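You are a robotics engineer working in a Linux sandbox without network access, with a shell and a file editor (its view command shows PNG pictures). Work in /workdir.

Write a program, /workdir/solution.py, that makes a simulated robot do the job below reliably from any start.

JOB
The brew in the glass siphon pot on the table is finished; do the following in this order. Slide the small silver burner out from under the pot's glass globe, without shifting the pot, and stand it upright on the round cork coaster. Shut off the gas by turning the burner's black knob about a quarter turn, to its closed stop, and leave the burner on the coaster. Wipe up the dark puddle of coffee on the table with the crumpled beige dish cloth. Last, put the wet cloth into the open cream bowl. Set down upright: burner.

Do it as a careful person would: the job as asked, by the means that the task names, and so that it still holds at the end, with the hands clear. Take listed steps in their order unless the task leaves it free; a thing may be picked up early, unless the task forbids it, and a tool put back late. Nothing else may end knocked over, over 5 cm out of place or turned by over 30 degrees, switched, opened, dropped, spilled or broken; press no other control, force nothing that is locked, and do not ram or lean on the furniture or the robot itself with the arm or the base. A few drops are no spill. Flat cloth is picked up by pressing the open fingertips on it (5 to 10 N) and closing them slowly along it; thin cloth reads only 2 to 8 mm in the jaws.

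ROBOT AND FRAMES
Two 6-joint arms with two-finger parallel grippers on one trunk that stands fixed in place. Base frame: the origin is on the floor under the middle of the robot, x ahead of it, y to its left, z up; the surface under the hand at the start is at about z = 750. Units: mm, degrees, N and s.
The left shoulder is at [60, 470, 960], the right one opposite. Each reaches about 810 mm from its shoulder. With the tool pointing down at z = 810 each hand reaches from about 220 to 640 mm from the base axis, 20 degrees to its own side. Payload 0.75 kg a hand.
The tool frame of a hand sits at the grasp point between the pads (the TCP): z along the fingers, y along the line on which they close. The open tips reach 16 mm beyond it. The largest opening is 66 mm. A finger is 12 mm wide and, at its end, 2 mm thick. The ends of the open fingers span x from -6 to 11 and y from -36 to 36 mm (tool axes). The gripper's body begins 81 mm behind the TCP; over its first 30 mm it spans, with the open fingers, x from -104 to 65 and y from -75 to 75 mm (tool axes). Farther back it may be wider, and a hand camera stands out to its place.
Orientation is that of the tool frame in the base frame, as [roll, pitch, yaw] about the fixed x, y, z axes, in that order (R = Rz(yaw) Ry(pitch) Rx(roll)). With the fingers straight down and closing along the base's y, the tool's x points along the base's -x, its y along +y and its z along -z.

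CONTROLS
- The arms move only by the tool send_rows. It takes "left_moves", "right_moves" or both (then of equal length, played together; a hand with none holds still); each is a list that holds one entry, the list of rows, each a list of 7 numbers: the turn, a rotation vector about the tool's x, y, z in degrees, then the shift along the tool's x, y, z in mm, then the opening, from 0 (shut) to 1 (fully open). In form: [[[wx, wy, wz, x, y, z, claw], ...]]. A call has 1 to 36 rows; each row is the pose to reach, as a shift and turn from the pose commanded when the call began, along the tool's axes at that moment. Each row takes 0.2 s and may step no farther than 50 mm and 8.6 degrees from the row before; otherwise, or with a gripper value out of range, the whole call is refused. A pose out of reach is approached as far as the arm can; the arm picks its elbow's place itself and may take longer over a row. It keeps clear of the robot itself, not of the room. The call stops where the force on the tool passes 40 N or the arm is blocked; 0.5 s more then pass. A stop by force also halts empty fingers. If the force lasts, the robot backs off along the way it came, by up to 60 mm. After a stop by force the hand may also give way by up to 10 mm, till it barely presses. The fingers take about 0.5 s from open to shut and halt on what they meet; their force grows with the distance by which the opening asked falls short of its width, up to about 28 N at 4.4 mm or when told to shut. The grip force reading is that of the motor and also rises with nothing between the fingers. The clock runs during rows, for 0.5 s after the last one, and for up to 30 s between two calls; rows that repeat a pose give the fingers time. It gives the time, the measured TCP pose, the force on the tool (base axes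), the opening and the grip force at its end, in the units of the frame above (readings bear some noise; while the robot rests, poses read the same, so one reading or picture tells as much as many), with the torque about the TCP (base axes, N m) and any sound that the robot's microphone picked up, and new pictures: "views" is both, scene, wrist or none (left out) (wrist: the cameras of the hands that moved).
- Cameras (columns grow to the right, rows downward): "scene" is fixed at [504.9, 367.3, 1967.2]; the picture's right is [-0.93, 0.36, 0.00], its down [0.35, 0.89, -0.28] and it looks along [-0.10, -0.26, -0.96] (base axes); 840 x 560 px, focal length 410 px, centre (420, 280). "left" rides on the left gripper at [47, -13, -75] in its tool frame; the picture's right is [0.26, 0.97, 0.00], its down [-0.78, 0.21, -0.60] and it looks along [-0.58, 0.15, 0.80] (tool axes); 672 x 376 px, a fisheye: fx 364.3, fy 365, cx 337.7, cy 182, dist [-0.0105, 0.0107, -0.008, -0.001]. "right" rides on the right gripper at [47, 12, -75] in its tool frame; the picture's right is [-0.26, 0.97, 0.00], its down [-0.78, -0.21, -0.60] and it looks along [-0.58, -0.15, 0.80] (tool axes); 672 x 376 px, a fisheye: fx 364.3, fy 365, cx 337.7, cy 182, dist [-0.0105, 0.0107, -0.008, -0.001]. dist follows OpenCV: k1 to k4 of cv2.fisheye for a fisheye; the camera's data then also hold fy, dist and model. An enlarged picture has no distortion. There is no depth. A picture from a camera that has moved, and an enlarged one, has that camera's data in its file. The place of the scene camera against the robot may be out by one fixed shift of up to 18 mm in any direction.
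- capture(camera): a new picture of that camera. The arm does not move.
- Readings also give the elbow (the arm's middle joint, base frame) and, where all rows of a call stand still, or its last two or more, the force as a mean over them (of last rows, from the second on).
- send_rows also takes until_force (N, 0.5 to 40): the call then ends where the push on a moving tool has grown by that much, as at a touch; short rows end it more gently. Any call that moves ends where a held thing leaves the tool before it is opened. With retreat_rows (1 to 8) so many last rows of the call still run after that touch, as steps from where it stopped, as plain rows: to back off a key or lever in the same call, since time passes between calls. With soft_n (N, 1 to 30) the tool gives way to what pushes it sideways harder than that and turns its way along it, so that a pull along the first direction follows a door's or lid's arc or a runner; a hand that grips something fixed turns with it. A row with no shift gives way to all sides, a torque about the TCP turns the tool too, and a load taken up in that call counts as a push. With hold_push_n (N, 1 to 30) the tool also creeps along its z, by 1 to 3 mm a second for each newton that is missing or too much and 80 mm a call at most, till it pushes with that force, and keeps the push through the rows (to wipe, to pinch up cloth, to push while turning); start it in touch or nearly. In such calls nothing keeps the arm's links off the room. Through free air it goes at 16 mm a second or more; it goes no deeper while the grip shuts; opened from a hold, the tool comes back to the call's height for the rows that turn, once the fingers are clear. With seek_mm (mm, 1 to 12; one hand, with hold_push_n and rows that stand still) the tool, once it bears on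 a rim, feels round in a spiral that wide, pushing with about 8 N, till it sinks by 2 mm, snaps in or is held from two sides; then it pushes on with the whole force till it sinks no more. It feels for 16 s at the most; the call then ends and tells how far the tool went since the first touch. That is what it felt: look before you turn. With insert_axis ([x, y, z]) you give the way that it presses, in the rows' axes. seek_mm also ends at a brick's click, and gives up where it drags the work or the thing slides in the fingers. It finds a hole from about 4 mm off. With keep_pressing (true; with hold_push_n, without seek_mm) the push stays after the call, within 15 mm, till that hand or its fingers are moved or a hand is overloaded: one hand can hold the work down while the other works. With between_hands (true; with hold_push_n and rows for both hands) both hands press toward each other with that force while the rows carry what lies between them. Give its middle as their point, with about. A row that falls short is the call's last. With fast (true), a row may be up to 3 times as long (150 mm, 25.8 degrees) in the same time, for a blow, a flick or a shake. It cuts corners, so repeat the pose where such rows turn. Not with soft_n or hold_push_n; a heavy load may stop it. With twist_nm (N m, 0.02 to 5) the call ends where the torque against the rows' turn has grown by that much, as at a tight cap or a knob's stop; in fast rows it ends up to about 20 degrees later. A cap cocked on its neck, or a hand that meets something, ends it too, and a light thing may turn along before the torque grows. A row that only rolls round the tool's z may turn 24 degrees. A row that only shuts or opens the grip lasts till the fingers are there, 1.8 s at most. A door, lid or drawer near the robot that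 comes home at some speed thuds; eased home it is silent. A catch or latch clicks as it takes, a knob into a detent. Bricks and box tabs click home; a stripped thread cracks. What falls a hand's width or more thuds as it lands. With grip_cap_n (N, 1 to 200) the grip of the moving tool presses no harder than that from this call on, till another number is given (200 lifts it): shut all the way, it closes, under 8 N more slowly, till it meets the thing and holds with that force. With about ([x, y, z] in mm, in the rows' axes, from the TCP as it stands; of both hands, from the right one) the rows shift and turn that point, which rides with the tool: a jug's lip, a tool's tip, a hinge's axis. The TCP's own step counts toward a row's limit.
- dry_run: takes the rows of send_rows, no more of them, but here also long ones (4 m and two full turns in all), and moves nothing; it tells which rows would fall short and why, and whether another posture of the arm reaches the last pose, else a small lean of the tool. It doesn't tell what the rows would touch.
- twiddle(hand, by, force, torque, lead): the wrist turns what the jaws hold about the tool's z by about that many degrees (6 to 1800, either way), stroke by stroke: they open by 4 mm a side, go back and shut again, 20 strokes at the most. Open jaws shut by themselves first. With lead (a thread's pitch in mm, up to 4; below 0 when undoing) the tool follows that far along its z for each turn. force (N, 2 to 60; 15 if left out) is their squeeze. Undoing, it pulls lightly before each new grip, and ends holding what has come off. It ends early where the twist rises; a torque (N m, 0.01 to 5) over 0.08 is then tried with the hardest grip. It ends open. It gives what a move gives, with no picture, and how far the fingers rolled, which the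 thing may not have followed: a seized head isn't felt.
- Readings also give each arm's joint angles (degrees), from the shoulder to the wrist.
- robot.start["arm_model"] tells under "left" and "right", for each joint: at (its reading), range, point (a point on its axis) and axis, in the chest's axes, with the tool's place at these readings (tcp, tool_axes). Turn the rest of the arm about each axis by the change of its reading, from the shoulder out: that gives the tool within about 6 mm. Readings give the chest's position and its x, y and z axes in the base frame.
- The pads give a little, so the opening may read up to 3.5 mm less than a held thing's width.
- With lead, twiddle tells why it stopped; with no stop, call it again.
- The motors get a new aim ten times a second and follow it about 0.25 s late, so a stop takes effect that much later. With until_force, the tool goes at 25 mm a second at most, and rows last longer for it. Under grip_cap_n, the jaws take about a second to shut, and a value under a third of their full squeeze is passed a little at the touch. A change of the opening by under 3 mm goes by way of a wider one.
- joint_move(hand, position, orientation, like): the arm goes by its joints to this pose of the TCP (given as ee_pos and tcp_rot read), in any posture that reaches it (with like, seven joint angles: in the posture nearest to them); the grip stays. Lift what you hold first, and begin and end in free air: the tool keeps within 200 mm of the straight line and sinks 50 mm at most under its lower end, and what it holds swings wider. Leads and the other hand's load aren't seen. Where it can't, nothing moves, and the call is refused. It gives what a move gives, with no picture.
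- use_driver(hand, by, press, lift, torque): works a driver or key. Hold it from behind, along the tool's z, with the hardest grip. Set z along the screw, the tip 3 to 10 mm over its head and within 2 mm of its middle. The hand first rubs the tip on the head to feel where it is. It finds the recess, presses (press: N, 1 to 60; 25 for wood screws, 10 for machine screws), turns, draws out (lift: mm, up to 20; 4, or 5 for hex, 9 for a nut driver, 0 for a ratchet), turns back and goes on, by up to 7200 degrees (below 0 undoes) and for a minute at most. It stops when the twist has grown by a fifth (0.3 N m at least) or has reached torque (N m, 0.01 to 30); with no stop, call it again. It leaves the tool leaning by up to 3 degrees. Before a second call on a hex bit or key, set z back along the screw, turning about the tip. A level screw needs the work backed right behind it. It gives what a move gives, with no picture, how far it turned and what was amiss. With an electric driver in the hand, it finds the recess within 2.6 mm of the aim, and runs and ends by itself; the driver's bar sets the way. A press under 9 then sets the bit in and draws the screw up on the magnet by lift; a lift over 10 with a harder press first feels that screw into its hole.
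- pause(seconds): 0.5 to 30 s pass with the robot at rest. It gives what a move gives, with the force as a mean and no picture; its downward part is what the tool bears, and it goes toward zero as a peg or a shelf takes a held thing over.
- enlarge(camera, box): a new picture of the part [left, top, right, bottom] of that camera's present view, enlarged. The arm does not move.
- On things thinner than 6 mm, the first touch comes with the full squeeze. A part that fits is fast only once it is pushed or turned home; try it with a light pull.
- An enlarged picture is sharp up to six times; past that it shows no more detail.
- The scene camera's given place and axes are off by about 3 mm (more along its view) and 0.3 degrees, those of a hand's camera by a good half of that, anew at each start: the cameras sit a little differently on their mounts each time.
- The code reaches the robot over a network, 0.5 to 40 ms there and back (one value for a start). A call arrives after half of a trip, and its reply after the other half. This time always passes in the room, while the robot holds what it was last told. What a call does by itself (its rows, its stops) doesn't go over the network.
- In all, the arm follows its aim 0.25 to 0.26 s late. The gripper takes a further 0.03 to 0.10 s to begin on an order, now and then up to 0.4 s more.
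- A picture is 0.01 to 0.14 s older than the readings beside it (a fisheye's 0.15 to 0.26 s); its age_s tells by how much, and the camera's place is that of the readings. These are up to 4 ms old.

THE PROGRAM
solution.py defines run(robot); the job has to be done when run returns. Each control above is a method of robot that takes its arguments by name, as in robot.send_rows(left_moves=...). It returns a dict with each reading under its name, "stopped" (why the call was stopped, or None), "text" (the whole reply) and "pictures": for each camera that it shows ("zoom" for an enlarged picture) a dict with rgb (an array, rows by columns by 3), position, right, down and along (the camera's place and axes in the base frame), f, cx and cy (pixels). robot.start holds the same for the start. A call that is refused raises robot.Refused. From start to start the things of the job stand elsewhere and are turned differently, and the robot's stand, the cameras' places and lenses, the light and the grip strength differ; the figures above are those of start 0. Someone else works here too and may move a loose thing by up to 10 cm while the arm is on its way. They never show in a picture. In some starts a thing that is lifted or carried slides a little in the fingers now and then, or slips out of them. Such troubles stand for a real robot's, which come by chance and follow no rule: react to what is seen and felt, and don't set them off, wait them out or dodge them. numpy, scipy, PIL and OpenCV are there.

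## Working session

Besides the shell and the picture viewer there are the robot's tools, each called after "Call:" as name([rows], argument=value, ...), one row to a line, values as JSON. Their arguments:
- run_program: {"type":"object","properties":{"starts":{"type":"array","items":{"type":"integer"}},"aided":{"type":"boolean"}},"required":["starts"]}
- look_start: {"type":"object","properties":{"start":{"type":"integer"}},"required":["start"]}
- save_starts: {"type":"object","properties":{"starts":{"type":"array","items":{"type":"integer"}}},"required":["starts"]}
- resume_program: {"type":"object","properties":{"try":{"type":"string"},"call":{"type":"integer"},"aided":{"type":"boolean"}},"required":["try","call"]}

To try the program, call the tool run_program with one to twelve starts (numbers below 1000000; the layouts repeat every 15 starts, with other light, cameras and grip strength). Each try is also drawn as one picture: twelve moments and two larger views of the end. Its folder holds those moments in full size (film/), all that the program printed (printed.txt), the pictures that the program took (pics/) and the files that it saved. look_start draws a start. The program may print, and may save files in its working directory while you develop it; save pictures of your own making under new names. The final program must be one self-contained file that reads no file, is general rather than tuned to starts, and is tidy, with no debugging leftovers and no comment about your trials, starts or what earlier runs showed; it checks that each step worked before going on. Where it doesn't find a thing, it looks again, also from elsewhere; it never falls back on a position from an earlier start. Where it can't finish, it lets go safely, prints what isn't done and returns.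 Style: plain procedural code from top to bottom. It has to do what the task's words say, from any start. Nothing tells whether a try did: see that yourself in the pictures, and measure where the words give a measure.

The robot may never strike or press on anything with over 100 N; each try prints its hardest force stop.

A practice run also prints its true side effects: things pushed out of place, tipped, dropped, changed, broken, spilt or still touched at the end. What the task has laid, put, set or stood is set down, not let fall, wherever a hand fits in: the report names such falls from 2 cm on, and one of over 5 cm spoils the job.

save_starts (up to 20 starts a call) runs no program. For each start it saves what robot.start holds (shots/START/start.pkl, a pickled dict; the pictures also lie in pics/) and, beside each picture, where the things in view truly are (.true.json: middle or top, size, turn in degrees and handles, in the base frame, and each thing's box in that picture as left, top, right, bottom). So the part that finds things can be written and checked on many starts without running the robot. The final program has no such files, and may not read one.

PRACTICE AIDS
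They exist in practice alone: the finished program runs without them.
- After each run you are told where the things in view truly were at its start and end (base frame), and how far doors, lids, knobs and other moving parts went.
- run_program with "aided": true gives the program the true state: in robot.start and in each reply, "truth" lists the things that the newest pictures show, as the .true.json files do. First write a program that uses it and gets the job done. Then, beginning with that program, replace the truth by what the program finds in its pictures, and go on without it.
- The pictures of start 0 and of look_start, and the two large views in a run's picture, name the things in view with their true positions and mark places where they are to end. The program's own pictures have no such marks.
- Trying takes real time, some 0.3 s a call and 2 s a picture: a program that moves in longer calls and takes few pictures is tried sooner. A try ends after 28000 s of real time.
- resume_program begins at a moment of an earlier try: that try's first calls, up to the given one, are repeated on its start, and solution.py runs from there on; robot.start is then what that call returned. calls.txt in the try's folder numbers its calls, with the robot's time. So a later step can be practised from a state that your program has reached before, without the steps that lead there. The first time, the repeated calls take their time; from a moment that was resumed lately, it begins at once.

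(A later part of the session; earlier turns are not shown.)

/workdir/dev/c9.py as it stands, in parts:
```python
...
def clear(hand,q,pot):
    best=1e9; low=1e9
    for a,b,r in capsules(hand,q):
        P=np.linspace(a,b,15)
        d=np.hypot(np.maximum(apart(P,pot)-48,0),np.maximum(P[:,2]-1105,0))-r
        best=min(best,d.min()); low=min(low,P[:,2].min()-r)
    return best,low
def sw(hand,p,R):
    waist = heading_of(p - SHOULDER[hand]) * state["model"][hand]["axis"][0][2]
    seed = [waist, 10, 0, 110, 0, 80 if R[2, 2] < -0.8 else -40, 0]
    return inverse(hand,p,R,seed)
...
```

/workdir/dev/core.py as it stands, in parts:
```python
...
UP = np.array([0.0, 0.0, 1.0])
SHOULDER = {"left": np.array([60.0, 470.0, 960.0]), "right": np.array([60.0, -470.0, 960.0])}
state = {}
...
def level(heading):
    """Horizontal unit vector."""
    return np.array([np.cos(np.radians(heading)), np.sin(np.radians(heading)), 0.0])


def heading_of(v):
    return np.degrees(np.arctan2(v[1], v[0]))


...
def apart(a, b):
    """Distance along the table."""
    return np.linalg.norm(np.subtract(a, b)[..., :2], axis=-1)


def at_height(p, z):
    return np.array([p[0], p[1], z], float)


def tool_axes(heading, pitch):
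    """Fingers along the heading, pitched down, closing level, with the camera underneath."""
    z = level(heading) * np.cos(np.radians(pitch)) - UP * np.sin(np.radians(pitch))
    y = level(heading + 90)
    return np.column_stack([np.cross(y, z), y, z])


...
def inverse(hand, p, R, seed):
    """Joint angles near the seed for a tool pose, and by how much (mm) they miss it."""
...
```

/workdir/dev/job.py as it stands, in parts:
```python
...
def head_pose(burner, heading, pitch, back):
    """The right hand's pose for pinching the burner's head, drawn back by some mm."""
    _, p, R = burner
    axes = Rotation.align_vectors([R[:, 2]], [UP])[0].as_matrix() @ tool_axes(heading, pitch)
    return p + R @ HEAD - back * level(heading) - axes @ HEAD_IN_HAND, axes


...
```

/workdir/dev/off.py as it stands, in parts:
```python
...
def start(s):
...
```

```bash
cd /workdir; grep -v "pic " runs/020_start11/log.txt | cut -c1-190 | sed -n 1,110p
```

```text
   0.0 calibrate_camera  -> True 
   0.0 calibrate_camera  -> True 
   2.9   swing l [ 361.  579. 1060.] q [-20.  -6.  98.   0.  89.   0.]
   2.9 park_left (20) -> None 
   6.0   swing r [ 454. -401. 1020.] q [ 10. -12. 148.   1. -34.  -1.]
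   6.0 park_left (20) -> None 
   6.0 chamber_in  -> ([542.  25. 750.] 0.32) 
   6.0 foot_in  -> ([541.4  27.4 750. ] 0.50 1.93) 
   6.0 park_left (20) -> None 
   6.0 coaster_in  -> ([ 231. -121.  756.] 0.62) 
   6.0 coaster_in  -> ([ 232. -119.  756.] 0.70) 
   8.6   swing r [379. -89. 950.] q [ 59.  14. 129.  36. -41. -22.]
  10.8   steer r [448. -39. 840.] err [-0.9 -0.1 -1.1] F [ -8. -10.   5.] op 65.9 j5 -36 L [ 0.  -0.1 -0.   0. ] 
  10.8 match 1 reach 36 q 0.70 [524.4  48.2 756.2] [ 3.  -1.2  3.2] moved [-17.   20.8   6.2]
  18.6   steer r [472.   8. 834.] err [ 0.9 -0.5  0.4] F [-0. -3. -4.] op 65.9 j5 -53 L [-0.2  0.2 -0.2 -0.1] 
  18.6 match 2 reach 6 q 0.73 [520.6  47.7 756. ] [ 2.2 -1.9  0.3] moved [-3.8 -0.5 -0.3]
  21.6   steer r [494.  27. 834.] err [-0.3 -0.8 -0.6] F [-10. -11.   7.] op 65.9 j5 -48 L [-0.2  0.1 -0.1 -0.1] 
  21.6 match 3 reach 6 q 0.59 [520.8  46.1 753.8] [ 2.4 -1.5  0.3] moved [ 0.2 -1.6 -2.1]
  31.0   steer r [512.  38. 832.] err [0.8 0.5 2.4] F [ 3.  2. -8.] op 65.9 j5 -45 L [-0.5  0.2 -0.1 -0.2] 
  31.0 match 4 reach 6 q 0.61 [520.2  44.6 753.4] [ 2.2 -0.1 -5.1] moved [-0.6 -1.6 -0.4]
  35.1   steer r [514.  37. 831.] err [ 1.  -0.6  0. ] F [ 10.  14. -14.] op 65.9 j5 -43 L [-0.6  0.2 -0.1  0. ] 
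  35.1 match 5 reach 6 q 0.58 [519.9  44.6 753.4] [ 2.6 -0.3 -3.5] moved [-0.3  0.  -0.1]
  40.0   grip r 0.00 op 25.0 18.7 [513.8  36.9 832.3]
  40.0 grasp_burner  -> [519.9  44.6 753.4] [6.7s]
  41.3   steer r [510.  37. 834.] err [ 0.6 -0.5 -0.2] F [ 14.  15. -11.] op 25.0 j5 -43 L [-0.6  0.2 -0.1  0.1] 
  43.0   steer r [498.  37. 836.] err [ 1.3 -1.   1.3] F [ 12.  16. -17.] op 25.0 j5 -44 L [-0.4  0.2 -0.1  0. ] 
  44.8   steer r [484.  37. 838.] err [-0.  -0.   0.2] F [ 12.  15. -17.] op 25.0 j5 -46 L [-0.5  0.2 -0.1  0. ] 
  46.5   steer r [470.  37. 843.] err [-1.4  0.6  0.9] F [ 11.  14. -16.] op 25.0 j5 -48 L [-0.4  0.2 -0.1 -0. ] 
  48.3   steer r [454.  36. 847.] err [0.4 0.3 1. ] F [ 10.  15. -16.] op 25.0 j5 -49 L [-0.3  0.2 -0.1  0. ] 
  51.4   steer r [414.  36. 849.] err [0.1 0.1 0.1] F [  8.  14. -16.] op 25.0 j5 -53 L [-0.3  0.2 -0.1  0. ] 
  51.4 slide_out  -> True 
  51.4 coaster_in  -> ([ 230. -119.  756.] 0.12) 
  54.4   steer r [351.  38. 849.] err [1.8 1.2 1.2] F [ -2. -16.   6.] op 25.0 j5 -68 L [-0.3  0.6 -0.1  0. ] 
  54.4 bring_aside  -> True 
  55.7   steer r [353.  40. 848.] err [-0.6 -0.5 -0.5] F [ -1. -13.   5.] op 25.0 j5 -68 L [-0.3  0.6 -0.1  0. ] 
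  56.9   steer r [353.  40. 845.] err [ 0.8 -1.7 -0.7] F [-4. -7.  4.] op 25.0 j5 -68 L [-0.3  0.6 -0.1  0. ] 
  58.2   steer r [353.  40. 842.] err [-0.4 -0.7 -0.7] F [ -3. -11.   5.] op 25.0 j5 -68 L [-0.3  0.6 -0.1  0. ] 
  59.4   steer r [353.  40. 840.] err [-0.8 -1.8 -0.4] F [ -2. -12.   5.] op 25.0 j5 -68 L [-0.3  0.6 -0.1  0. ] 
  60.7   steer r [353.  40. 838.] err [ 0.4 -1.4 -1.8] F [-3. -2.  2.] op 25.0 j5 -68 L [-0.3  0.6 -0.1  0. ] 
  61.9   steer r [353.  40. 835.] err [ 0.3 -1.4 -0.2] F [0. 2. 0.] op 25.0 j5 -68 L [-0.3  0.6 -0.1  0. ] 
  63.2   steer r [353.  40. 832.] err [ 0.  -1.7  1.9] F [1. 5. 1.] op 25.0 j5 -68 L [-0.3  0.6 -0.1  0. ] 
  64.6   steer r [353.  40. 830.] err [-1.3 -1.6  3.7] F [1. 5. 0.] op 25.0 j5 -68 L [-0.3  0.6 -0.1  0. ] 
  64.6 touch_down (right [353.2  39.5 847.5] R[-10.   96.4  12. ] 818.50) -> 833.70 
  66.3   grip r 0.65 op 42.9 0.1 [351.9  37.5 833.3]
  68.0   steer r [340.  35. 873.] err [ 1.  -3.6  4.7] F [  4.  16. -12.] op 42.9 j5 -68 L [ 0.2  0.6 -0.1 -0.5] 
  69.6   steer r [292.  23. 943.] err [-1.5  2.2  0.9] F [ 2. 17. -8.] op 65.9 j5 -65 L [ 0.4  0.6 -0.1 -0.2] 
  69.6 burner_in  -> ([376.7  29.2 750. ] -21.52 0.60) 
  69.6 coaster_in  -> ([415.7  13.2 756. ] 0.01) 
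  74.7   steer r [396. -84. 870.] err [-2.3 -2.5  3.3] F [-14.  -7.   3.] op 65.9 j5 -52 L [ 0.4  1.   0.2 -0.2] 
  74.7 match 6 reach 36 q 0.67 [338.6  31.8 739.9] [ -2.6   2.3 -20.9] moved [-38.1   2.6 -10.1]
  85.9   steer r [353. -25. 822.] err [-0.3 -3.1 -3.3] F [ 3.  5. -8.] op 65.9 j5 -41 L [0.2 0.8 0.5 0.3] 
  85.9 match 7 reach 6 q 0.64 [345.6  31.1 739.4] [ -3.    1.6 -22.5] moved [ 7.  -0.6 -0.5]
  91.2   steer r [353.   8. 822.] err [ 1.  -0.1 -0.3] F [ 4.  3. -6.] op 65.9 j5 -41 L [0.2 0.9 0.5 0.3] 
  91.2 match 8 reach 6 q 0.75 [346.1  28.3 740.9] [ -3.6   1.6 -21.1] moved [ 0.5 -2.8  1.6]
 100.4   steer r [350.  28. 824.] err [-0.  -2.5 -1.6] F [13. 14. -7.] op 65.9 j5 -41 L [0.  0.7 0.5 0.4] 
 100.4 match 9 reach 6 q 0.76 [346.3  27.9 741.2] [ -3.3   1.8 -21.4] moved [ 0.2 -0.5  0.2]
 109.4   steer r [351.  27. 824.] err [-0.6 -2.  -2.3] F [ 1. -0. -7.] op 65.9 j5 -41 L [-0.   0.8  0.4  0.4] 
 109.4 match 10 reach 6 q 0.79 [346.2  28.1 741.2] [ -3.3   1.8 -21.3] moved [-0.1  0.3  0. ]
 113.0   steer r [350.  27. 824.] err [ 0.1 -0.9  0.2] F [12. 13. -8.] op 65.9 j5 -41 L [-0.   0.9  0.4  0.5] 
 113.0 match 11 reach 6 q 0.78 [345.9  28.2 741.1] [ -3.2   1.9 -21.3] moved [-0.3  0.1 -0.1]
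 117.4   grip r 0.00 op 25.0 19.1 [349.1  26.  823.8]
 117.4 grasp_burner  -> [345.9  28.2 741.1] [6.3s]
 119.3   steer r [349.  26. 841.] err [-2.  -1.8  0.1] F [  1.   1. -13.] op 25.0 j5 -43 L [0.1 1.  0.4 0.5] 
 119.3 slide_out  -> True 
 119.3 coaster_in  -> ([ 232. -119.  756.] 0.64) 
 130.2   steer r [ 204. -123.  841.] err [-2.9 -6.5 -1.8] F [3. 2. 2.] op 25.0 j5 -25 L [0.6 0.9 1.  0.4] 
 130.2 burner_in  -> ([ 227.1 -131.   765.2] -30.00 0.36) 
 130.2 coaster_in  -> ([ 232. -119.  756.] 0.28) 
 139.2   steer r [ 206. -117.  841.] err [-3.6 -5.2 -0.2] F [-6. -8.  3.] op 25.0 j5 -26 L [0.6 0.8 1.  0.4] 
 139.2 burner_in  -> ([ 228.4 -121.7  766.8] -30.00 0.42) 
 139.2 coaster_in  -> ([ 231. -119.  756.] 0.33) 
 139.2 bring_over_coaster  -> True [1.7s]
 141.4   steer r [ 202. -122.  838.] err [-3.  -4.4 -0.3] F [-2. -2.  2.] op 25.0 j5 -26 L [0.6 0.8 1.  0.4] 
 142.1 SHORT ["right hand out of reach, approached as far as the arm can: row 1 (row 1: the arm would meet the robot's body; short by 6.0 mm and 1.0 degrees)"]
 142.1   steer r [ 202. -122.  835.] err [-4.  -7.4  0. ] F [ 1.  2. -5.] op 25.0 j5 -26 L [0.6 0.8 1.  0.4] STOP
 142.1 touch_down (right [ 202.4 -122.3  837.6] R[-105.6  104.5   42.5] 808.60) -> 835.10 
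 144.1   grip r 0.65 op 43.3 0.1 [ 197.5 -130.3  835.5]
 144.7 STOPPED send_rows stopped in row 1 (right hand): the arm was blocked (arm near the robot's body); the commanded pose is now the measured one
 144.7   steer r [ 199. -142.  876.] err [ -2.2  11.5 -40.2] F [-1.  0. -1.] op 43.3 j5 -26 L [0.6 0.8 1.  0.4] STOP
 147.1   steer r [ 208. -191.  946.] err [-3.   3.1 -2. ] F [  9.   8. -10.] op 65.9 j5 -69 L [0.1 0.8 1.  0.1] 
 147.1 burner_in  -> ([ 223.4 -131.2  756. ] -27.76 0.52) 
 147.1 coaster_in  -> ([ 231.4 -118.2  756. ] 0.31) 
 150.2   steer r [ 256. -242.  876.] err [-2.7  2.6 -1.3] F [-9. -3.  3.] op 65.9 j5 -58 L [0.1 0.4 0.8 0.1] 
 150.2 match 12 reach 36 q 0.76 [ 183.5 -123.7  753.7] [ -1.3   3.9 -29.2] moved [-39.8   7.5  -2.3]
 154.0 SHORT ["right hand out of reach, approached as far as the arm can: row 8 (row 8: the arm would meet the robot's body; short by 14.0 mm and 1.0 degrees)"]
 154.0   steer r [ 206. -181.  836.] err [ 6.7 -6.6  8.7] F [-6. -8.  5.] op 65.9 j5 -46 L [0.1 0.4 0.8 0.1] STOP
 155.6   grip r 1.00 op 65.9 0.0 [ 213.2 -187.5  844.6]
 157.3   steer r [ 217. -199.  885.] err [ 1.6  3.1 -3.8] F [ -1.   2. -12.] op 65.9 j5 -49 L [-0.4  0.7  0.8  0.1] 
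 159.3   steer r [ 233. -246.  955.] err [ 4.2  3.7 -0.1] F [-4.  1.  4.] op 65.9 j5 -82 L [-0.4  0.6  0.5  0.1] 
 159.3 grasp_burner  -> None [1.7s]
 159.3 burner_in  -> ([ 222.9 -131.2  756. ] -29.26 0.51) 
 159.3 coaster_in  -> ([ 230.9 -118.2  756. ] 0.30) 
 162.2   steer r [ 255. -242.  876.] err [-3.3  4.3 -2.6] F [-9. -5.  4.] op 65.9 j5 -57 L [-0.4  0.6  0.1  0.1] 
 162.2 match 13 reach 36 q 0.75 [ 184.  -123.9  753.1] [ -1.4   4.  -29.3] moved [-38.9   7.3  -2.9]
 166.2 SHORT ["right hand out of reach, approached as far as the arm can: row 8 (row 8: the arm would meet the robot's body; short by 12.0 mm and 1.0 degrees)"]
 166.2   steer r [ 207. -181.  835.] err [ 8.  -2.5  6.5] F [-2. -4.  6.] op 65.9 j5 -45 L [-0.4  0.6  0.1  0.1] STOP
 167.8   grip r 1.00 op 65.9 0.1 [ 214.9 -183.8  841.7]
 169.5   steer r [ 219. -195.  882.] err [ 0.2 -3.  -1.4] F [ -1.   2. -12.] op 65.9 j5 -49 L [-0.6  0.5  0.1  0.1] 
 171.5   steer r [ 235. -243.  952.] err [2.2 0.8 1.6] F [-11.   1.   4.] op 65.9 j5 -82 L [-0.6  0.4  0.1  0.1] 
 171.5 grasp_burner  -> None [1.8s]
 171.5 burner_in  -> ([ 223.4 -131.2  756. ] -29.26 0.52) 
 171.5 coaster_in  -> ([ 231.4 -118.2  756. ] 0.30) 
 174.4   steer r [ 256. -242.  876.] err [-2.3  2.7 -0.2] F [-8. -4.  3.] op 65.9 j5 -58 L [-0.6  0.4  0.1  0.1] 
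 174.4 match 14 reach 36 q 0.76 [ 183.9 -124.2  753.1] [ -1.4   3.8 -29.1] moved [-39.5   7.   -2.9]
 178.5 SHORT ["right hand out of reach, approached as far as the arm can: row 9 (row 9: the arm would meet the robot's body; short by 10.0 mm and 1.0 degrees)"]
 178.5   steer r [ 207. -182.  835.] err [ 6.1 -4.9  6.6] F [-6. -6.  6.] op 65.9 j5 -46 L [-0.6  0.4  0.1  0.1] STOP
 180.1   grip r 1.00 op 65.9 0.1 [ 213.  -186.1  842.1]
 181.8   steer r [ 217. -197.  882.] err [1.8 0.8 0.2] F [ -1.   2. -12.] op 65.9 j5 -49 L [-0.6  0.6  0.1  0.1] 
 183.8   steer r [ 234. -245.  952.] err [1.6 2.1 2.5] F [-11.   0.   4.] op 65.9 j5 -82 L [-0.6  0.5  0.4  0.1] 
 183.8 grasp_burner  -> None [1.7s]
```

```bash
cd /workdir; grep -v "pic " runs/020_start8/log.txt | cut -c1-190 | sed -n 20,110p
```

```text
  25.5 match 4 reach 6 q 0.62 [525.4 -15.  752.1] [ 0.5 -0.8  1.8] moved [-2.4 -1.7 -0.9]
  32.2   steer r [518. -20. 830.] err [ 0.4 -0.6  0.6] F [-9. -9.  7.] op 65.9 j5 -49 L [-0.7  0.1  0.   0.3] 
  32.2 match 5 reach 6 q 0.60 [525.4 -14.3 752. ] [ 0.7 -0.9  1.8] moved [-0.1  0.7 -0.1]
  37.2   grip r 0.00 op 25.0 19.1 [518.4 -19.7 830.4]
  37.2 grasp_burner  -> [525.4 -14.3 752. ] [6.6s]
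  38.6   steer r [514. -20. 832.] err [-0.2 -1.6  1.3] F [ 12.  13. -16.] op 25.0 j5 -49 L [-0.3  0.1  0.  -0.1] 
  40.1   steer r [502. -20. 834.] err [ 0.2 -1.3 -1.5] F [ 12.  11. -16.] op 25.0 j5 -50 L [-0.4  0.1  0.  -0.2] 
  41.9   steer r [488. -20. 836.] err [-0.3  0.   0. ] F [ 10.  12. -16.] op 25.0 j5 -52 L [-0.3  0.1  0.  -0.2] 
  43.6   steer r [474. -20. 841.] err [ 1.3 -0.2  1. ] F [ 11.  12. -16.] op 25.0 j5 -53 L [-0.2  0.1  0.  -0.1] 
  45.6   steer r [458. -20. 845.] err [-0.3  0.4 -0.1] F [  9.  11. -16.] op 25.0 j5 -54 L [-0.3  0.1  0.  -0.1] 
  48.5   steer r [418. -20. 847.] err [ 0.3 -1.4  0. ] F [  8.  12. -16.] op 25.0 j5 -59 L [-0.2  0.1  0.  -0.3] 
  48.5 slide_out  -> True 
  48.5 coaster_in  -> ([ 233. -121.  756.] 0.36) 
  51.5   steer r [357. -17. 847.] err [-0.5  0.3 -1. ] F [ -3. -13.   6.] op 25.0 j5 -70 L [-0.2  0.1 -0.  -0.3] 
  51.5 bring_aside  -> True 
  52.9   steer r [356. -16. 843.] err [-0.3  0.3  2. ] F [ -3. -12.   6.] op 25.0 j5 -70 L [-0.2  0.1 -0.  -0.3] 
  54.4   steer r [356. -16. 841.] err [1.2 0.8 1.3] F [ -4. -10.   5.] op 25.0 j5 -70 L [-0.2  0.1 -0.  -0.3] 
  55.7   steer r [356. -16. 838.] err [-0.2  0.5 -1.1] F [ 0. -4.  4.] op 25.0 j5 -70 L [-0.2  0.1 -0.  -0.3] 
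  56.9   steer r [356. -16. 836.] err [-0.4  0.   0.4] F [1. 0. 4.] op 25.0 j5 -70 L [-0.2  0.1 -0.  -0.3] 
  58.2   steer r [356. -16. 833.] err [0.5 0.4 2.1] F [ -3. -13.   7.] op 25.0 j5 -70 L [-0.2  0.1 -0.  -0.3] 
  59.4 SHORT ["right hand out of reach, approached as far as the arm can: row 3 (row 3: the arm would meet the robot's body; short by 7.0 mm and 1.0 degrees)"]
  59.4   steer r [356. -16. 831.] err [0.7 0.6 4.6] F [ -2. -12.   6.] op 25.0 j5 -70 L [-0.2  0.1 -0.  -0.3] STOP
  59.4 touch_down (right [356.4 -16.4 843.4] R[-10.7  96.6   9.5] 814.40) -> 835.50 
  61.1   grip r 0.65 op 43.3 0.1 [357.4 -15.3 836.3]
  62.9   steer r [346. -18. 876.] err [1.8 4.4 5.3] F [  5.  13. -12.] op 43.3 j5 -71 L [-0.3  0.1 -0.   0.2] 
  64.4   steer r [297. -29. 946.] err [ 2.2 -2.3  3.7] F [ 2. 15. -8.] op 65.9 j5 -66 L [ 0.2  0.1 -0.  -0.3] 
  64.4 burner_in  -> ([366.7 -10.3 750. ] -21.92 0.60) 
  64.4 coaster_in  -> ([361.7 -15.3 756. ] 0.01) 
  69.7   steer r [ 383. -124.  870.] err [-0.3  3.7  9.3] F [-12.  -5.   3.] op 65.9 j5 -51 L [ 0.2  0.1  0.5 -0.3] 
  69.7 match 6 reach 36 q 0.58 [369.1  40.2 749.2] [  3.7   1.8 -20.1] moved [ 2.4 50.5 -0.8]
  81.0   steer r [379. -25. 831.] err [0.5 0.4 1.1] F [1. 2. 3.] op 65.9 j5 -43 L [ 0.   0.1  0.6 -0.2] 
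  81.0 match 7 reach 6 q 0.51 [370.6  43.5 746.9] [  1.1   1.4 -21.2] moved [ 1.5  3.3 -2.3]
  85.3   steer r [376.  15. 829.] err [ 0.5  0.5 -0.2] F [-0. -0.  4.] op 65.9 j5 -41 L [ 0.   0.3  0.6 -0.1] 
  85.3 match 8 reach 6 q 0.75 [372.5  41.9 745.7] [ -1.   -0.2 -21.5] moved [ 1.9 -1.7 -1.3]
  91.8   steer r [373.  38. 828.] err [-0.4 -0.7 -0.2] F [-7. -6.  4.] op 65.9 j5 -40 L [ 0.2  0.3  0.7 -0.1] 
  91.8 match 9 reach 6 q 0.76 [372.8  42.  745.6] [ -0.3   0.4 -21.7] moved [ 0.3  0.2 -0. ]
  96.2   grip r 0.00 op 29.2 20.3 [372.7  37.3 827.8]
  96.2 grasp_burner  -> [372.8  42.  745.6] [4.5s]
  98.2   steer r [373.  37. 845.] err [ 3.8 -0.1  5.3] F [  0.   3. -12.] op 25.0 j5 -41 L [ 0.6  0.4  0.7 -0.1] 
  98.2 slide_out  -> True 
  98.2 coaster_in  -> ([ 233. -121.  756.] 0.66) 
 103.2   steer r [238. -73. 845.] err [1.2 1.3 0.8] F [  6.   9. -11.] op 25.0 j5 -24 L [ 0.3  0.4  0.7 -0.1] 
 103.2 burner_in  -> ([ 250.7 -112.2  767.8] -58.50 0.21) 
 103.2 coaster_in  -> ([ 233. -121.  756.] 0.18) 
 103.2 bring_over_coaster  -> True 
 105.4   steer r [240. -72. 843.] err [2.6 0.5 1. ] F [ 0. -2.  4.] op 25.0 j5 -24 L [ 0.3  0.4  0.7 -0.1] 
 106.7   steer r [240. -72. 840.] err [ 0.3  1.4 -0.5] F [-5. -8.  3.] op 25.0 j5 -24 L [ 0.3  0.4  0.7 -0.1] 
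 107.9   steer r [240. -72. 838.] err [0.1 0.9 0.3] F [ -8. -10.   3.] op 25.0 j5 -24 L [ 0.3  0.4  0.7 -0.1] 
 109.2   steer r [240. -72. 835.] err [1.  2.8 1.9] F [ -5. -10.   5.] op 25.0 j5 -24 L [ 0.3  0.4  0.7 -0.1] 
 110.8   steer r [240. -72. 833.] err [1.5 2.7 3.9] F [1. 3. 8.] op 25.0 j5 -25 L [ 0.3  0.4  0.7 -0.1] 
 110.8 touch_down (right [239.5 -72.1 842.6] R[-101.6  101.1   41.1] 813.60) -> 836.50 
 113.3   grip r 0.65 op 43.3 0.0 [240.9 -69.6 836.3]
 115.1   steer r [241. -82. 876.] err [ 0.1  1.2 -3. ] F [ 6. 12. -8.] op 43.3 j5 -25 L [-0.3  0.4  0.7 -0.3] 
 117.0   steer r [ 241. -132.  946.] err [ 2.  -0.   3.7] F [ 9.  9. -9.] op 65.9 j5 -59 L [-0.6  0.4  0.7 -0. ] 
 117.0 burner_in  -> ([ 242.2 -122.2  756. ] -63.07 0.25) 
 119.8   swing r [ 454. -401. 1020.] q [ 10. -12. 148.  -1. -34.   1.]
 119.8 burner_in  -> ([250.7 -60.2 756. ] -37.57 0.51) [16.3s]
 119.8 coaster_in  -> ([ 232.7 -121.2  756. ] 0.26) 
 139.0   swing r [ 309. -251.  956.] q [   6.   12.  130. -108.  -84.   38.]
 141.0   steer r [ 284. -170.  876.] err [-2.8 -4.  -9. ] F [-7. -6.  2.] op 65.9 j5 -54 L [-0.6  0.4  0.1 -0. ] 
 141.0 match 10 reach 36 q 0.73 [238.6 -67.6 751.3] [ -7.    0.3 -37.3] moved [-12.1  -7.3  -4.7]
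 147.7   steer r [ 260. -116.  834.] err [-0.6 -0.9  0.5] F [-0.  2. -9.] op 65.9 j5 -42 L [-0.5  0.4  0.2 -0. ] 
 147.7 match 11 reach 6 q 0.76 [240.1 -67.5 752. ] [ -7.3   0.3 -38.2] moved [1.5 0.  0.7]
 150.3   steer r [252. -84. 834.] err [ 0.  -0.1 -0.9] F [ -7. -10.   5.] op 65.9 j5 -40 L [-0.5  0.3 -0.  -0. ] 
 150.3 match 12 reach 6 q 0.80 [241.1 -69.1 751.6] [ -7.7  -0.1 -37.4] moved [ 1.  -1.6 -0.3]
 156.7   steer r [246. -64. 834.] err [-0.5 -0.3  0.2] F [10. 11. -7.] op 65.9 j5 -38 L [-0.5  0.3 -0.1  0.1] 
 156.7 match 13 reach 6 q 0.76 [241.1 -68.5 751.5] [ -6.9   0.4 -37.9] moved [ 0.   0.6 -0.2]
 161.1   grip r 0.00 op 25.0 18.6 [245.1 -64.4 834.6]
 161.1 grasp_burner  -> [241.1 -68.5 751.5] [4.2s]
 162.7   steer r [245. -64. 846.] err [0.4 0.6 2.6] F [  0.   1. -14.] op 25.0 j5 -39 L [-0.1  0.1 -0.1  0.1] 
 162.7 slide_out  -> True 
 162.7 coaster_in  -> ([ 234.7 -119.2  756. ] 0.06) 
 165.0   steer r [ 227. -125.  846.] err [-0.2 -0.1 -0.1] F [  8.  12. -12.] op 25.0 j5 -45 L [-0.2  0.1 -0.1  0.4] 
 165.0 burner_in  -> ([ 230.5 -120.4  766.9] -30.00 0.36) 
 165.0 coaster_in  -> ([ 233.7 -120.2  756. ] 0.34) 
 165.0 bring_over_coaster  -> True 
 167.2   steer r [ 226. -125.  842.] err [ 0.1 -1.8  0.4] F [-0. -1.  5.] op 25.0 j5 -45 L [-0.2  0.1 -0.1  0.4] 
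 168.6   steer r [ 226. -125.  840.] err [1.4 1.3 2.3] F [-7. -9.  3.] op 25.0 j5 -44 L [-0.2  0.1 -0.1  0.4] 
 170.1   steer r [ 226. -125.  838.] err [-0.9 -0.4  2.4] F [ 2. -2.  9.] op 25.0 j5 -44 L [-0.2  0.1 -0.1  0.4] 
 171.5   steer r [ 226. -125.  835.] err [1.7 2.6 4.6] F [-9. -9.  6.] op 25.0 j5 -44 L [-0.2  0.1 -0.1  0.4] 
 173.2   steer r [ 226. -125.  832.] err [0.6 0.1 3.8] F [2. 0. 9.] op 25.4 j5 -44 L [-0.2  0.1 -0.1  0.4] 
 174.8   steer r [ 226. -125.  830.] err [1.7 2.7 6.2] F [ -8. -10.   9.] op 25.4 j5 -43 L [-0.2  0.1 -0.1  0.4] 
 174.8 touch_down (right [ 226.3 -125.   842.5] R[-130.4   84.4   48.9] 813.50) -> 836.20 
 177.3   grip r 0.65 op 43.3 0.2 [ 228.1 -122.   836.4]
 179.1   steer r [ 234. -133.  876.] err [ 0.3 -1.  -1.8] F [ -1.   2. -10.] op 43.3 j5 -48 L [-0.2 -0.  -0.1  0.4] 
 181.4   steer r [ 258. -176.  946.] err [2.7 1.  2.1] F [-11.  -3.   4.] op 65.9 j5 -81 L [-0.2  0.4  0.   0.4] 
 181.4 burner_in  -> ([ 233.  -115.4  756. ] -30.56 0.51) 
 181.4 coaster_in  -> ([ 235.  -111.4  756. ] 0.44) 
 185.2   swing r [ 454. -401. 1020.] q [ 10. -12. 148.  -0. -34.   0.]
 188.5   swing l [204.  75. 980.] q [ 70.  -1. 147.   1. -45.  -0.]
 191.2   steer l [314.  21. 930.] err [ 0.2 -1.7 -1.5] F [-12.   9.   3.] op 65.9 j5 -68 L [ 0.   0.3 -0.3  0. ] 
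```

View /workdir/runs/020_start8/film.png

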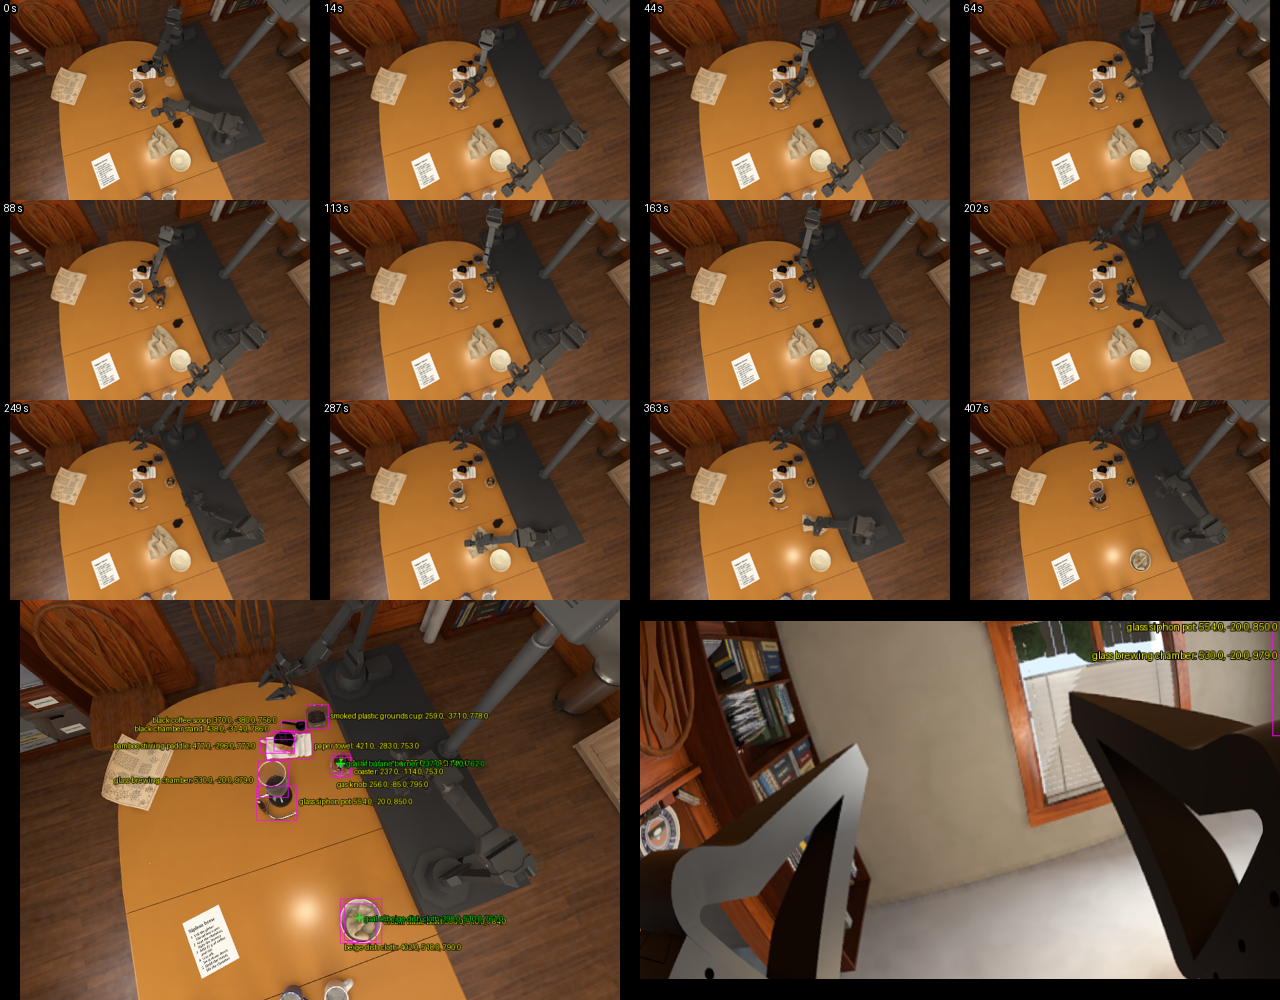

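```bash
cd /workdir; grep -v "pic " runs/020_start8/log.txt | cut -c1-170 | sed -n 110,150p | grep -v "  steer"; echo; grep -v "pic " runs/019_start11/log.txt | cut -c1-170 | tail -25; cat dev/off.py dev/c11.py; cat runs/020_start8/printed.txt
```

```text
 193.0 match 14 reach 36 q 0.55 [ 222.9 -120.1  759.4] [  0.2   1.1 -31.9] moved [-10.1  -4.7   3.4]
 197.0 match 15 reach 6 q 0.62 [ 225.3 -118.6  757.7] [  0.4   1.3 -32.4] moved [ 2.3  1.5 -1.7]
 197.0 knob_angle  -> (91.50 0.63) 
 197.0 stroke_rolls  -> (-28.00 28.00) 
 203.4 match 16 reach 6 q 0.57 [ 225.4 -117.1  757.4] [  0.2   1.7 -31.7] moved [ 0.1  1.5 -0.2]
 208.5 match 17 reach 6 q 0.54 [ 226.1 -117.2  757.1] [  0.4   1.5 -32.9] moved [ 0.7 -0.1 -0.3]
 212.7   grip l 0.00 op 16.0 6.7 [255.6 -79.6 802.5]
 219.9   grip l 0.55 op 35.9 0.0 [251.5 -75.1 803.3]
 221.3 turn_knob  -> ({..} [ 226.1 -117.2  757.1] R[  0.4   1.5 -32.9]) [1.8s]
 223.2 match 18 reach 6 q 0.65 [ 225.2 -117.1  758. ] [  0.1   1.  -32.4] moved [-0.9  0.2  0.9]
 223.2 knob_angle  -> (34.50 0.68) 
 223.2 stroke_rolls  -> (-26.25 26.25) 
 227.0 match 19 reach 6 q 0.57 [ 225.4 -115.9  757.2] [  0.3   1.7 -33.6] moved [ 0.2  1.2 -0.8]
 229.4 match 20 reach 6 q 0.53 [ 226.  -114.8  756.9] [  0.9   1.4 -34.6] moved [ 0.7  1.1 -0.3]
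 233.8   grip l 0.00 op 16.0 6.3 [255.9 -78.8 803. ]
 240.2   grip l 0.55 op 35.9 0.1 [252.9 -74.2 803.6]
 241.5 turn_knob  -> ({..} [ 226.  -114.8  756.9] R[  0.9   1.4 -34.6]) [1.9s]
 243.4 match 21 reach 6 q 0.66 [ 227.7 -110.1  757.2] [  2.    0.8 -33.5] moved [1.7 4.7 0.2]
 243.4 knob_angle  -> (0.00 0.56) 
 252.5   swing l [ 116.  155. 1060.] q [80. -6. 99.  0. 89.  0.]
 252.5 park_left (-80) -> None 
 252.5 burner_in  -> ([ 232.5 -111.4  756. ] -32.06 0.51) 
 252.5 coaster_in  -> ([ 234.5 -108.4  756. ] 0.44) 
 252.5 park_left (-80) -> None 
 252.5 puddle_in  -> <(519, 3) mean [302. 250. 750.]> 
 254.7 park_left (-80) -> None 
 254.7 bowl_in  -> ([393. 515. 818.] 0.70) 

 102.9 burner_in  -> ([ 231.5 -121.5  766.5] -47.00 0.39) 
 102.9 coaster_in  -> ([ 231. -120.  756.] 0.29) 
 102.9 bring_over_coaster  -> True 
 105.0   steer r [ 207. -116.  840.] err [-0.2 -0.6 -0.5] F [-4. -3.  7.] op 25.0 j5 -21 L [-0.   0.3  0.4 -0.1] 
 106.1   steer r [ 207. -116.  838.] err [0.3 0.5 1.5] F [-2. -3.  6.] op 25.4 j5 -21 L [-0.   0.3  0.4 -0.1] 
 107.4   steer r [ 207. -116.  835.] err [0.5 0.8 3.1] F [-2. -3. 10.] op 25.0 j5 -21 L [-0.   0.3  0.4 -0.1] 
 109.0   steer r [ 207. -116.  833.] err [0.4 1.8 4.6] F [-1. -0. 10.] op 25.0 j5 -21 L [-0.   0.3  0.4 -0.1] 
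 109.0 touch_down (right [ 207.2 -115.7  840.2] R[-96.1 108.7  39.8] 811.20) -> 837.30 
 110.7   grip r 0.65 op 43.3 0.2 [ 206.8 -114.6  834. ]
 112.5   steer r [ 206. -127.  874.] err [-0.1 -0.8 -1.9] F [ 6. 12. -7.] op 43.3 j5 -20 L [-0.3  0.3  0.4 -0.2] 
 114.6   steer r [ 203. -176.  944.] err [-1.4  1.2  1.1] F [-0.  3.  8.] op 65.9 j5 -58 L [-0.3  0.3  0.8 -0. ] 
 114.6 burner_in  -> ([ 233.5 -118.5  756. ] -47.03 0.55) 
 114.6 coaster_in  -> ([ 234.5 -114.5  756. ] 0.37) 
 117.5   swing r [ 454. -401. 1020.] q [ 10. -12. 148.   0. -35.   0.]
 120.9   swing l [204.  75. 980.] q [ 70.  -1. 146.  -0. -45.   0.]
 124.2   steer l [350. -10. 930.] err [ 0.6 -0.  -1.1] F [-19.  16.   0.] op 65.9 j5 -89 L [ 0.   0.5 -0.3  0. ] 
 126.0   steer l [350. -10. 847.] err [ 1.  -1.   1.8] F [-4.  3.  4.] op 65.9 j5 -84 L [ 0.   0.5 -0.2  0.3] 
 126.0 match 11 reach 36 q 0.57 [ 241.4 -128.7  766.4] [ -0.9   0.8 -45. ] moved [  7.9 -10.2  10.4]
 129.9   steer l [302. -69. 826.] err [-0.4  0.8  0.8] F [-13.  16.   6.] op 53.0 j5 -76 L [0.  0.  0.3 0.3] 
 129.9 match 12 reach 6 q 0.67 [ 240.7 -125.1  764.5] [ -1.1   0.5 -43. ] moved [-0.7  3.5 -1.9]
 129.9 knob_angle  -> (90.00 0.60) 
 132.7   grip l 1.00 op 65.9 0.2 [301.2 -68.4 825.4]
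 134.6   steer l [346. -23. 840.] err [ 1.7  1.  -3.3] F [-2. -1. -9.] op 65.9 j5 -82 L [-0.3 -0.1  0.3  0.3] 
 136.3   steer l [346. -23. 950.] err [-0.2  0.6  0. ] F [-0.  0. -8.] op 65.9 j5 -86 L [ 0.1 -0.5  0.3  0.3] 
 137.7   grip r 1.00 op 65.9 0.0 [ 453.6 -400.1 1008.4]
import pickle,json,glob,sys
for f in ('core','vis','scene','dbg'):
    try: exec(open(f'/workdir/dev/{f}.py').read())
    except FileNotFoundError: pass
def start(s):
    st=pickle.load(open(f'/workdir/shots/{s}/start.pkl','rb'))
    T={}
    for f in glob.glob(f'/workdir/shots/{s}/pics/*.true.json'):
        j=json.load(open(f)); j=j if isinstance(j,list) else j.get('things',j)
        for t in j: T[t['name']]=t
    class Rb: start=st
    begin(Rb)
    return st,T
def ld(p): return pickle.load(open(p,'rb'))
def ldpic(f):
    j=json.load(open(f[:-4]+'.json')); j['rgb']=cv2.imread(f)[:,:,::-1].copy()
    for k in ('position','right','down','along'): j[k]=np.array(j[k],float)
    return j
exec(open('/workdir/dev/c9.py').read().split('for s in range(35)')[0])
st,T=start(11); pot=np.array([530,30,750.])
for co in ([241,-125,764],[221,-117,756],[245,-140,756],[262,-116,756]):
  for yaw in (-50,-43,-35,-28,-20):
    b=(0,np.array(co,float),turn(UP*yaw)); q=sw('left',*KNOB_READY)[0]; out=''
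    p0=KNOB_READY
    for back,roll in ((110,0),(35,0),(15,-28),(0,-28),(0,-15),(0,28)):
        p1=knob_pose(b,back,roll)
        for p,R in line(p0,p1,12,4): q,m=inverse('left',p,R,q)
        p0=p1
        out+=' (m%.0f j3 %3.0f j4 %4.0f j5 %3.0f j6 %4.0f)'%(m,q[3],q[4],q[5],q[6])
    print(co[:2],yaw,out)
The job is done.
```

```bash
cd /workdir; cat dev/c9.py; python3 - <<'E'
exec(open('/workdir/dev/off.py').read())
for s in range(15):
    st,T=start(s)
    g=lambda n:[t for k,t in T.items() if n in k][0]
    f=lambda t:np.round(t.get('middle',t.get('top')))[:2]
    print(s,'burner',f(g('burner')),g('burner').get('turn'),'coaster',f(g('coaster')))
print(state['model']['right']['range'])
E
```

```text
exec(open('/workdir/dev/off.py').read())
exec(open('/workdir/dev/job.py').read())
import time
# swing clearances
def capsules(hand,q):
    p,R,points,_=forward(hand,q); body=p-100*R[:,2]
    return [(points[2],points[4],42),(points[4],body,45),(body,p+16*R[:,2],30),(body-62*R[:,1],body+62*R[:,1],18),(body-85*R[:,0],body+45*R[:,0],25)]
def clear(hand,q,pot):
    best=1e9; low=1e9
    for a,b,r in capsules(hand,q):
        P=np.linspace(a,b,15)
        d=np.hypot(np.maximum(apart(P,pot)-48,0),np.maximum(P[:,2]-1105,0))-r
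        best=min(best,d.min()); low=min(low,P[:,2].min()-r)
    return best,low
def sw(hand,p,R):
    waist = heading_of(p - SHOULDER[hand]) * state["model"][hand]["axis"][0][2]
    seed = [waist, 10, 0, 110, 0, 80 if R[2, 2] < -0.8 else -40, 0]
    return inverse(hand,p,R,seed)
def path(hand,q0,q1,pot):
    c=np.array([clear(hand,q0+(q1-q0)*s,pot) for s in np.linspace(0,1,25)]); return '%3.0f/%3.0f'%tuple(c.min(0))
def pl(h): p=SHOULDER['left']+320*level(h)+100*UP; return sw('left',p,over(p))[0]
for s in range(35):
    st,T=start(s)
    pot=at_height(T['glass brewing chamber']['centre'],750); co=at_height(T['coaster']['centre'],756)
    qr=sw('right',SHOULDER["right"] + 400 * level(10) + 60 * UP, tool_axes(10, 10))[0]
    yaw=wanted_yaw(co); h=yaw-90
    qk,m=sw('left',at_height(co-150*level(h),970),tool_axes(h,8))
    b=(0,co,turn(UP*yaw)); out=''
    for back,roll in ((135,0),(110,0),(0,-28),(0,28)):
        q,m=inverse('left',*knob_pose(b,back,roll),qk); out+=' %3.0f(m%.0f j4 %4.0f j5 %3.0f)'%(clear('left',q,pot)[0],m,q[4],q[5])
    print(s,'start',path('left',reading('left','joint angles'),pl(20),pot),path('right',reading('right','joint angles'),qr,pot),'yaw %3.0f'%yaw,'toknob',path('left',pl(20),qk,pot),'from',path('left',qk,pl(-80),pot),'-80>60',path('left',pl(60),pl(-80),pot),out if s<15 else '')AttributeError: 'NoneType' object has no attribute 'rint'

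The above exception was the direct cause of the following exception:

Traceback (most recent call last):
  File "<stdin>", line 6, in <module>
  File "<stdin>", line 5, in <lambda>
TypeError: loop of ufunc does not support argument 0 of type NoneType which has no callable rint method
```

```bash
cd /workdir; cat > dev/c12.py <<'E'
exec(open('/workdir/dev/c9.py').read().split('for s in range(35)')[0])
for s in range(15):
    st,T=start(s)
    pot=at_height(T['glass brewing chamber']['centre'],750); co=at_height(T['coaster']['centre'],756)
    b=[t for k,t in T.items() if 'burner' in k][0]
    if s==0: print(b, state['model']['right']['range'])
    if co[0]>345: print(s,pot,co); continue
    out=''
    for aside in (0,25):
      spot=pot-160*level(aside); radial=heading_of(spot-SHOULDER['right'])
      for extra in (42,58):
        h=radial+extra; q=sw('right',spot-200*level(h)+200*UP,tool_axes(h,15))[0]; cl=1e9; o=[]
        ps=[(spot-135*level(h+10)+112*UP,tool_axes(h+10,38))]+[head_pose((0,spot,np.eye(3)),h,45,bk) for bk in (55,0)]+[head_pose((0,co,np.eye(3)),h-8,45,0)]
        for p,R in ps:
            q,m=inverse('right',p,R,q); cl=min(cl,clear('right',q,pot)[0]); o.append('%.0f/%.0f/%.0f'%(q[4],q[5],m))
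        out+='\n   aside %d d%.0f h%.0f clear %.0f '%(aside,apart(spot,co),h,cl)+' '.join(o)
    print(s,pot,co,out)
E
python3 dev/c12.py
```

```text
{'name': 'butane burner', 'centre': [530.0, 30.0, 792.0], 'size': [83.0, 83.0, 83.0], 'yaw': -180.0, 'tilt': 0, 'foot_top_z': [750.0, 833.0], 'box': [204, 126, 222, 159]} [[-175.0, 175.0], [-104.0, 70.0], [0.0, 0.0], [2.0, 178.0], [-175.0, 175.0], [-105.0, 126.0], [-175.0, 175.0]]
0 [530.  30. 750.] [347. -11. 756.]
1 [580. -20. 750.] [419. -97. 756.]
2 [530.  30. 750.] [389.   6. 756.]
3 [530.  30. 750.] [262. -79. 756.] 
   aside 0 d153 h100 clear 41 -119/-63/0 -117/-43/0 -121/-41/0 -87/-29/0
   aside 0 d153 h116 clear 16 -128/-82/0 -127/-60/0 -128/-58/0 -106/-41/0
   aside 25 d130 h95 clear 80 -117/-62/0 -112/-42/0 -114/-39/0 -79/-25/0
   aside 25 d130 h111 clear 65 -128/-79/0 -124/-57/0 -123/-54/0 -101/-37/0
4 [530.  80. 750.] [312.   4. 756.] 
   aside 0 d96 h103 clear 37 -120/-64/0 -123/-45/0 -128/-45/0 -108/-31/0
   aside 0 d96 h119 clear 12 -128/-87/0 -130/-64/0 -132/-63/0 -118/-46/0
   aside 25 d73 h98 clear 80 -118/-62/0 -117/-43/0 -120/-41/0 -104/-26/0
   aside 25 d73 h114 clear 60 -128/-82/0 -127/-60/0 -127/-57/0 -116/-41/0
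5 [580.  80. 750.] [289.  31. 756.] 
   aside 0 d140 h99 clear 43 -122/-65/0 -126/-47/0 -132/-48/0 -106/-24/0
   aside 0 d140 h115 clear 42 -127/-100/117 -134/-105/154 -138/-100/134 -125/-105/243
   aside 25 d147 h94 clear 80 -119/-63/0 -120/-44/0 -124/-43/0 -102/-20/0
   aside 25 d147 h110 clear 66 -128/-84/0 -129/-62/0 -130/-60/0 -113/-35/0
6 [580. -20. 750.] [ 262. -116.  756.] 
   aside 0 d185 h93 clear 52 -118/-62/0 -116/-43/0 -119/-41/0 -75/-27/0
   aside 0 d185 h109 clear 26 -128/-81/0 -127/-59/0 -126/-57/0 -99/-38/0
   aside 25 d175 h88 clear 79 -117/-62/0 -112/-42/0 -113/-39/0 -63/-23/0
   aside 25 d175 h104 clear 78 -128/-79/0 -124/-57/0 -123/-54/0 -91/-34/0
7 [580.  30. 750.] [438. -20. 756.]
8 [530. -20. 750.] [ 235. -126.  756.] 
   aside 0 d172 h97 clear 45 -118/-62/0 -113/-42/0 -115/-39/0 -75/-29/0
   aside 0 d172 h113 clear 20 -128/-79/0 -125/-58/0 -124/-54/0 -99/-39/0
   aside 25 d155 h92 clear 80 -117/-62/0 -108/-42/0 -109/-38/0 -63/-25/0
   aside 25 d155 h108 clear 71 -128/-77/0 -122/-56/0 -120/-52/0 -91/-35/0
9 [530.  30. 750.] [276. -69. 756.] 
   aside 0 d137 h100 clear 41 -119/-62/0 -117/-43/0 -121/-41/0 -91/-29/0
   aside 0 d137 h116 clear 16 -128/-82/0 -127/-60/0 -127/-58/0 -109/-42/0
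   aside 25 d113 h95 clear 80 -117/-62/0 -112/-42/0 -114/-39/0 -83/-25/0
   aside 25 d113 h111 clear 65 -128/-79/0 -124/-57/0 -123/-54/0 -104/-38/0
10 [580.  30. 750.] [421. -68. 756.]
11 [530.  30. 750.] [ 221. -117.  756.] 
   aside 0 d209 h100 clear 41 -119/-62/0 -117/-43/0 -121/-41/0 -75/-29/0
   aside 0 d209 h116 clear 16 -128/-82/0 -127/-60/0 -128/-58/0 -99/-39/0
   aside 25 d182 h95 clear 80 -117/-62/0 -112/-42/0 -114/-39/0 -65/-26/0
   aside 25 d182 h111 clear 65 -128/-79/0 -124/-57/0 -123/-54/0 -93/-36/0
12 [530.  30. 750.] [ 236. -112.  756.] 
   aside 0 d195 h100 clear 41 -119/-63/0 -117/-43/0 -121/-41/0 -80/-29/0
   aside 0 d195 h116 clear 16 -128/-82/0 -127/-60/0 -128/-58/0 -102/-40/0
   aside 25 d167 h95 clear 80 -117/-62/0 -112/-42/0 -114/-39/0 -70/-26/0
   aside 25 d167 h111 clear 65 -128/-79/0 -124/-57/0 -123/-54/0 -96/-37/0
13 [580.  30. 750.] [365.  -7. 756.]
14 [580.  30. 750.] [ 267. -107.  756.] 
   aside 0 d205 h96 clear 47 -120/-63/0 -121/-44/0 -125/-44/0 -81/-28/0
   aside 0 d205 h112 clear 21 -128/-85/0 -129/-63/0 -130/-61/0 -103/-40/0
   aside 25 d182 h91 clear 80 -118/-62/0 -116/-43/0 -119/-41/0 -72/-25/0
   aside 25 d182 h107 clear 72 -128/-81/0 -126/-59/0 -126/-56/0 -97/-36/0
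```

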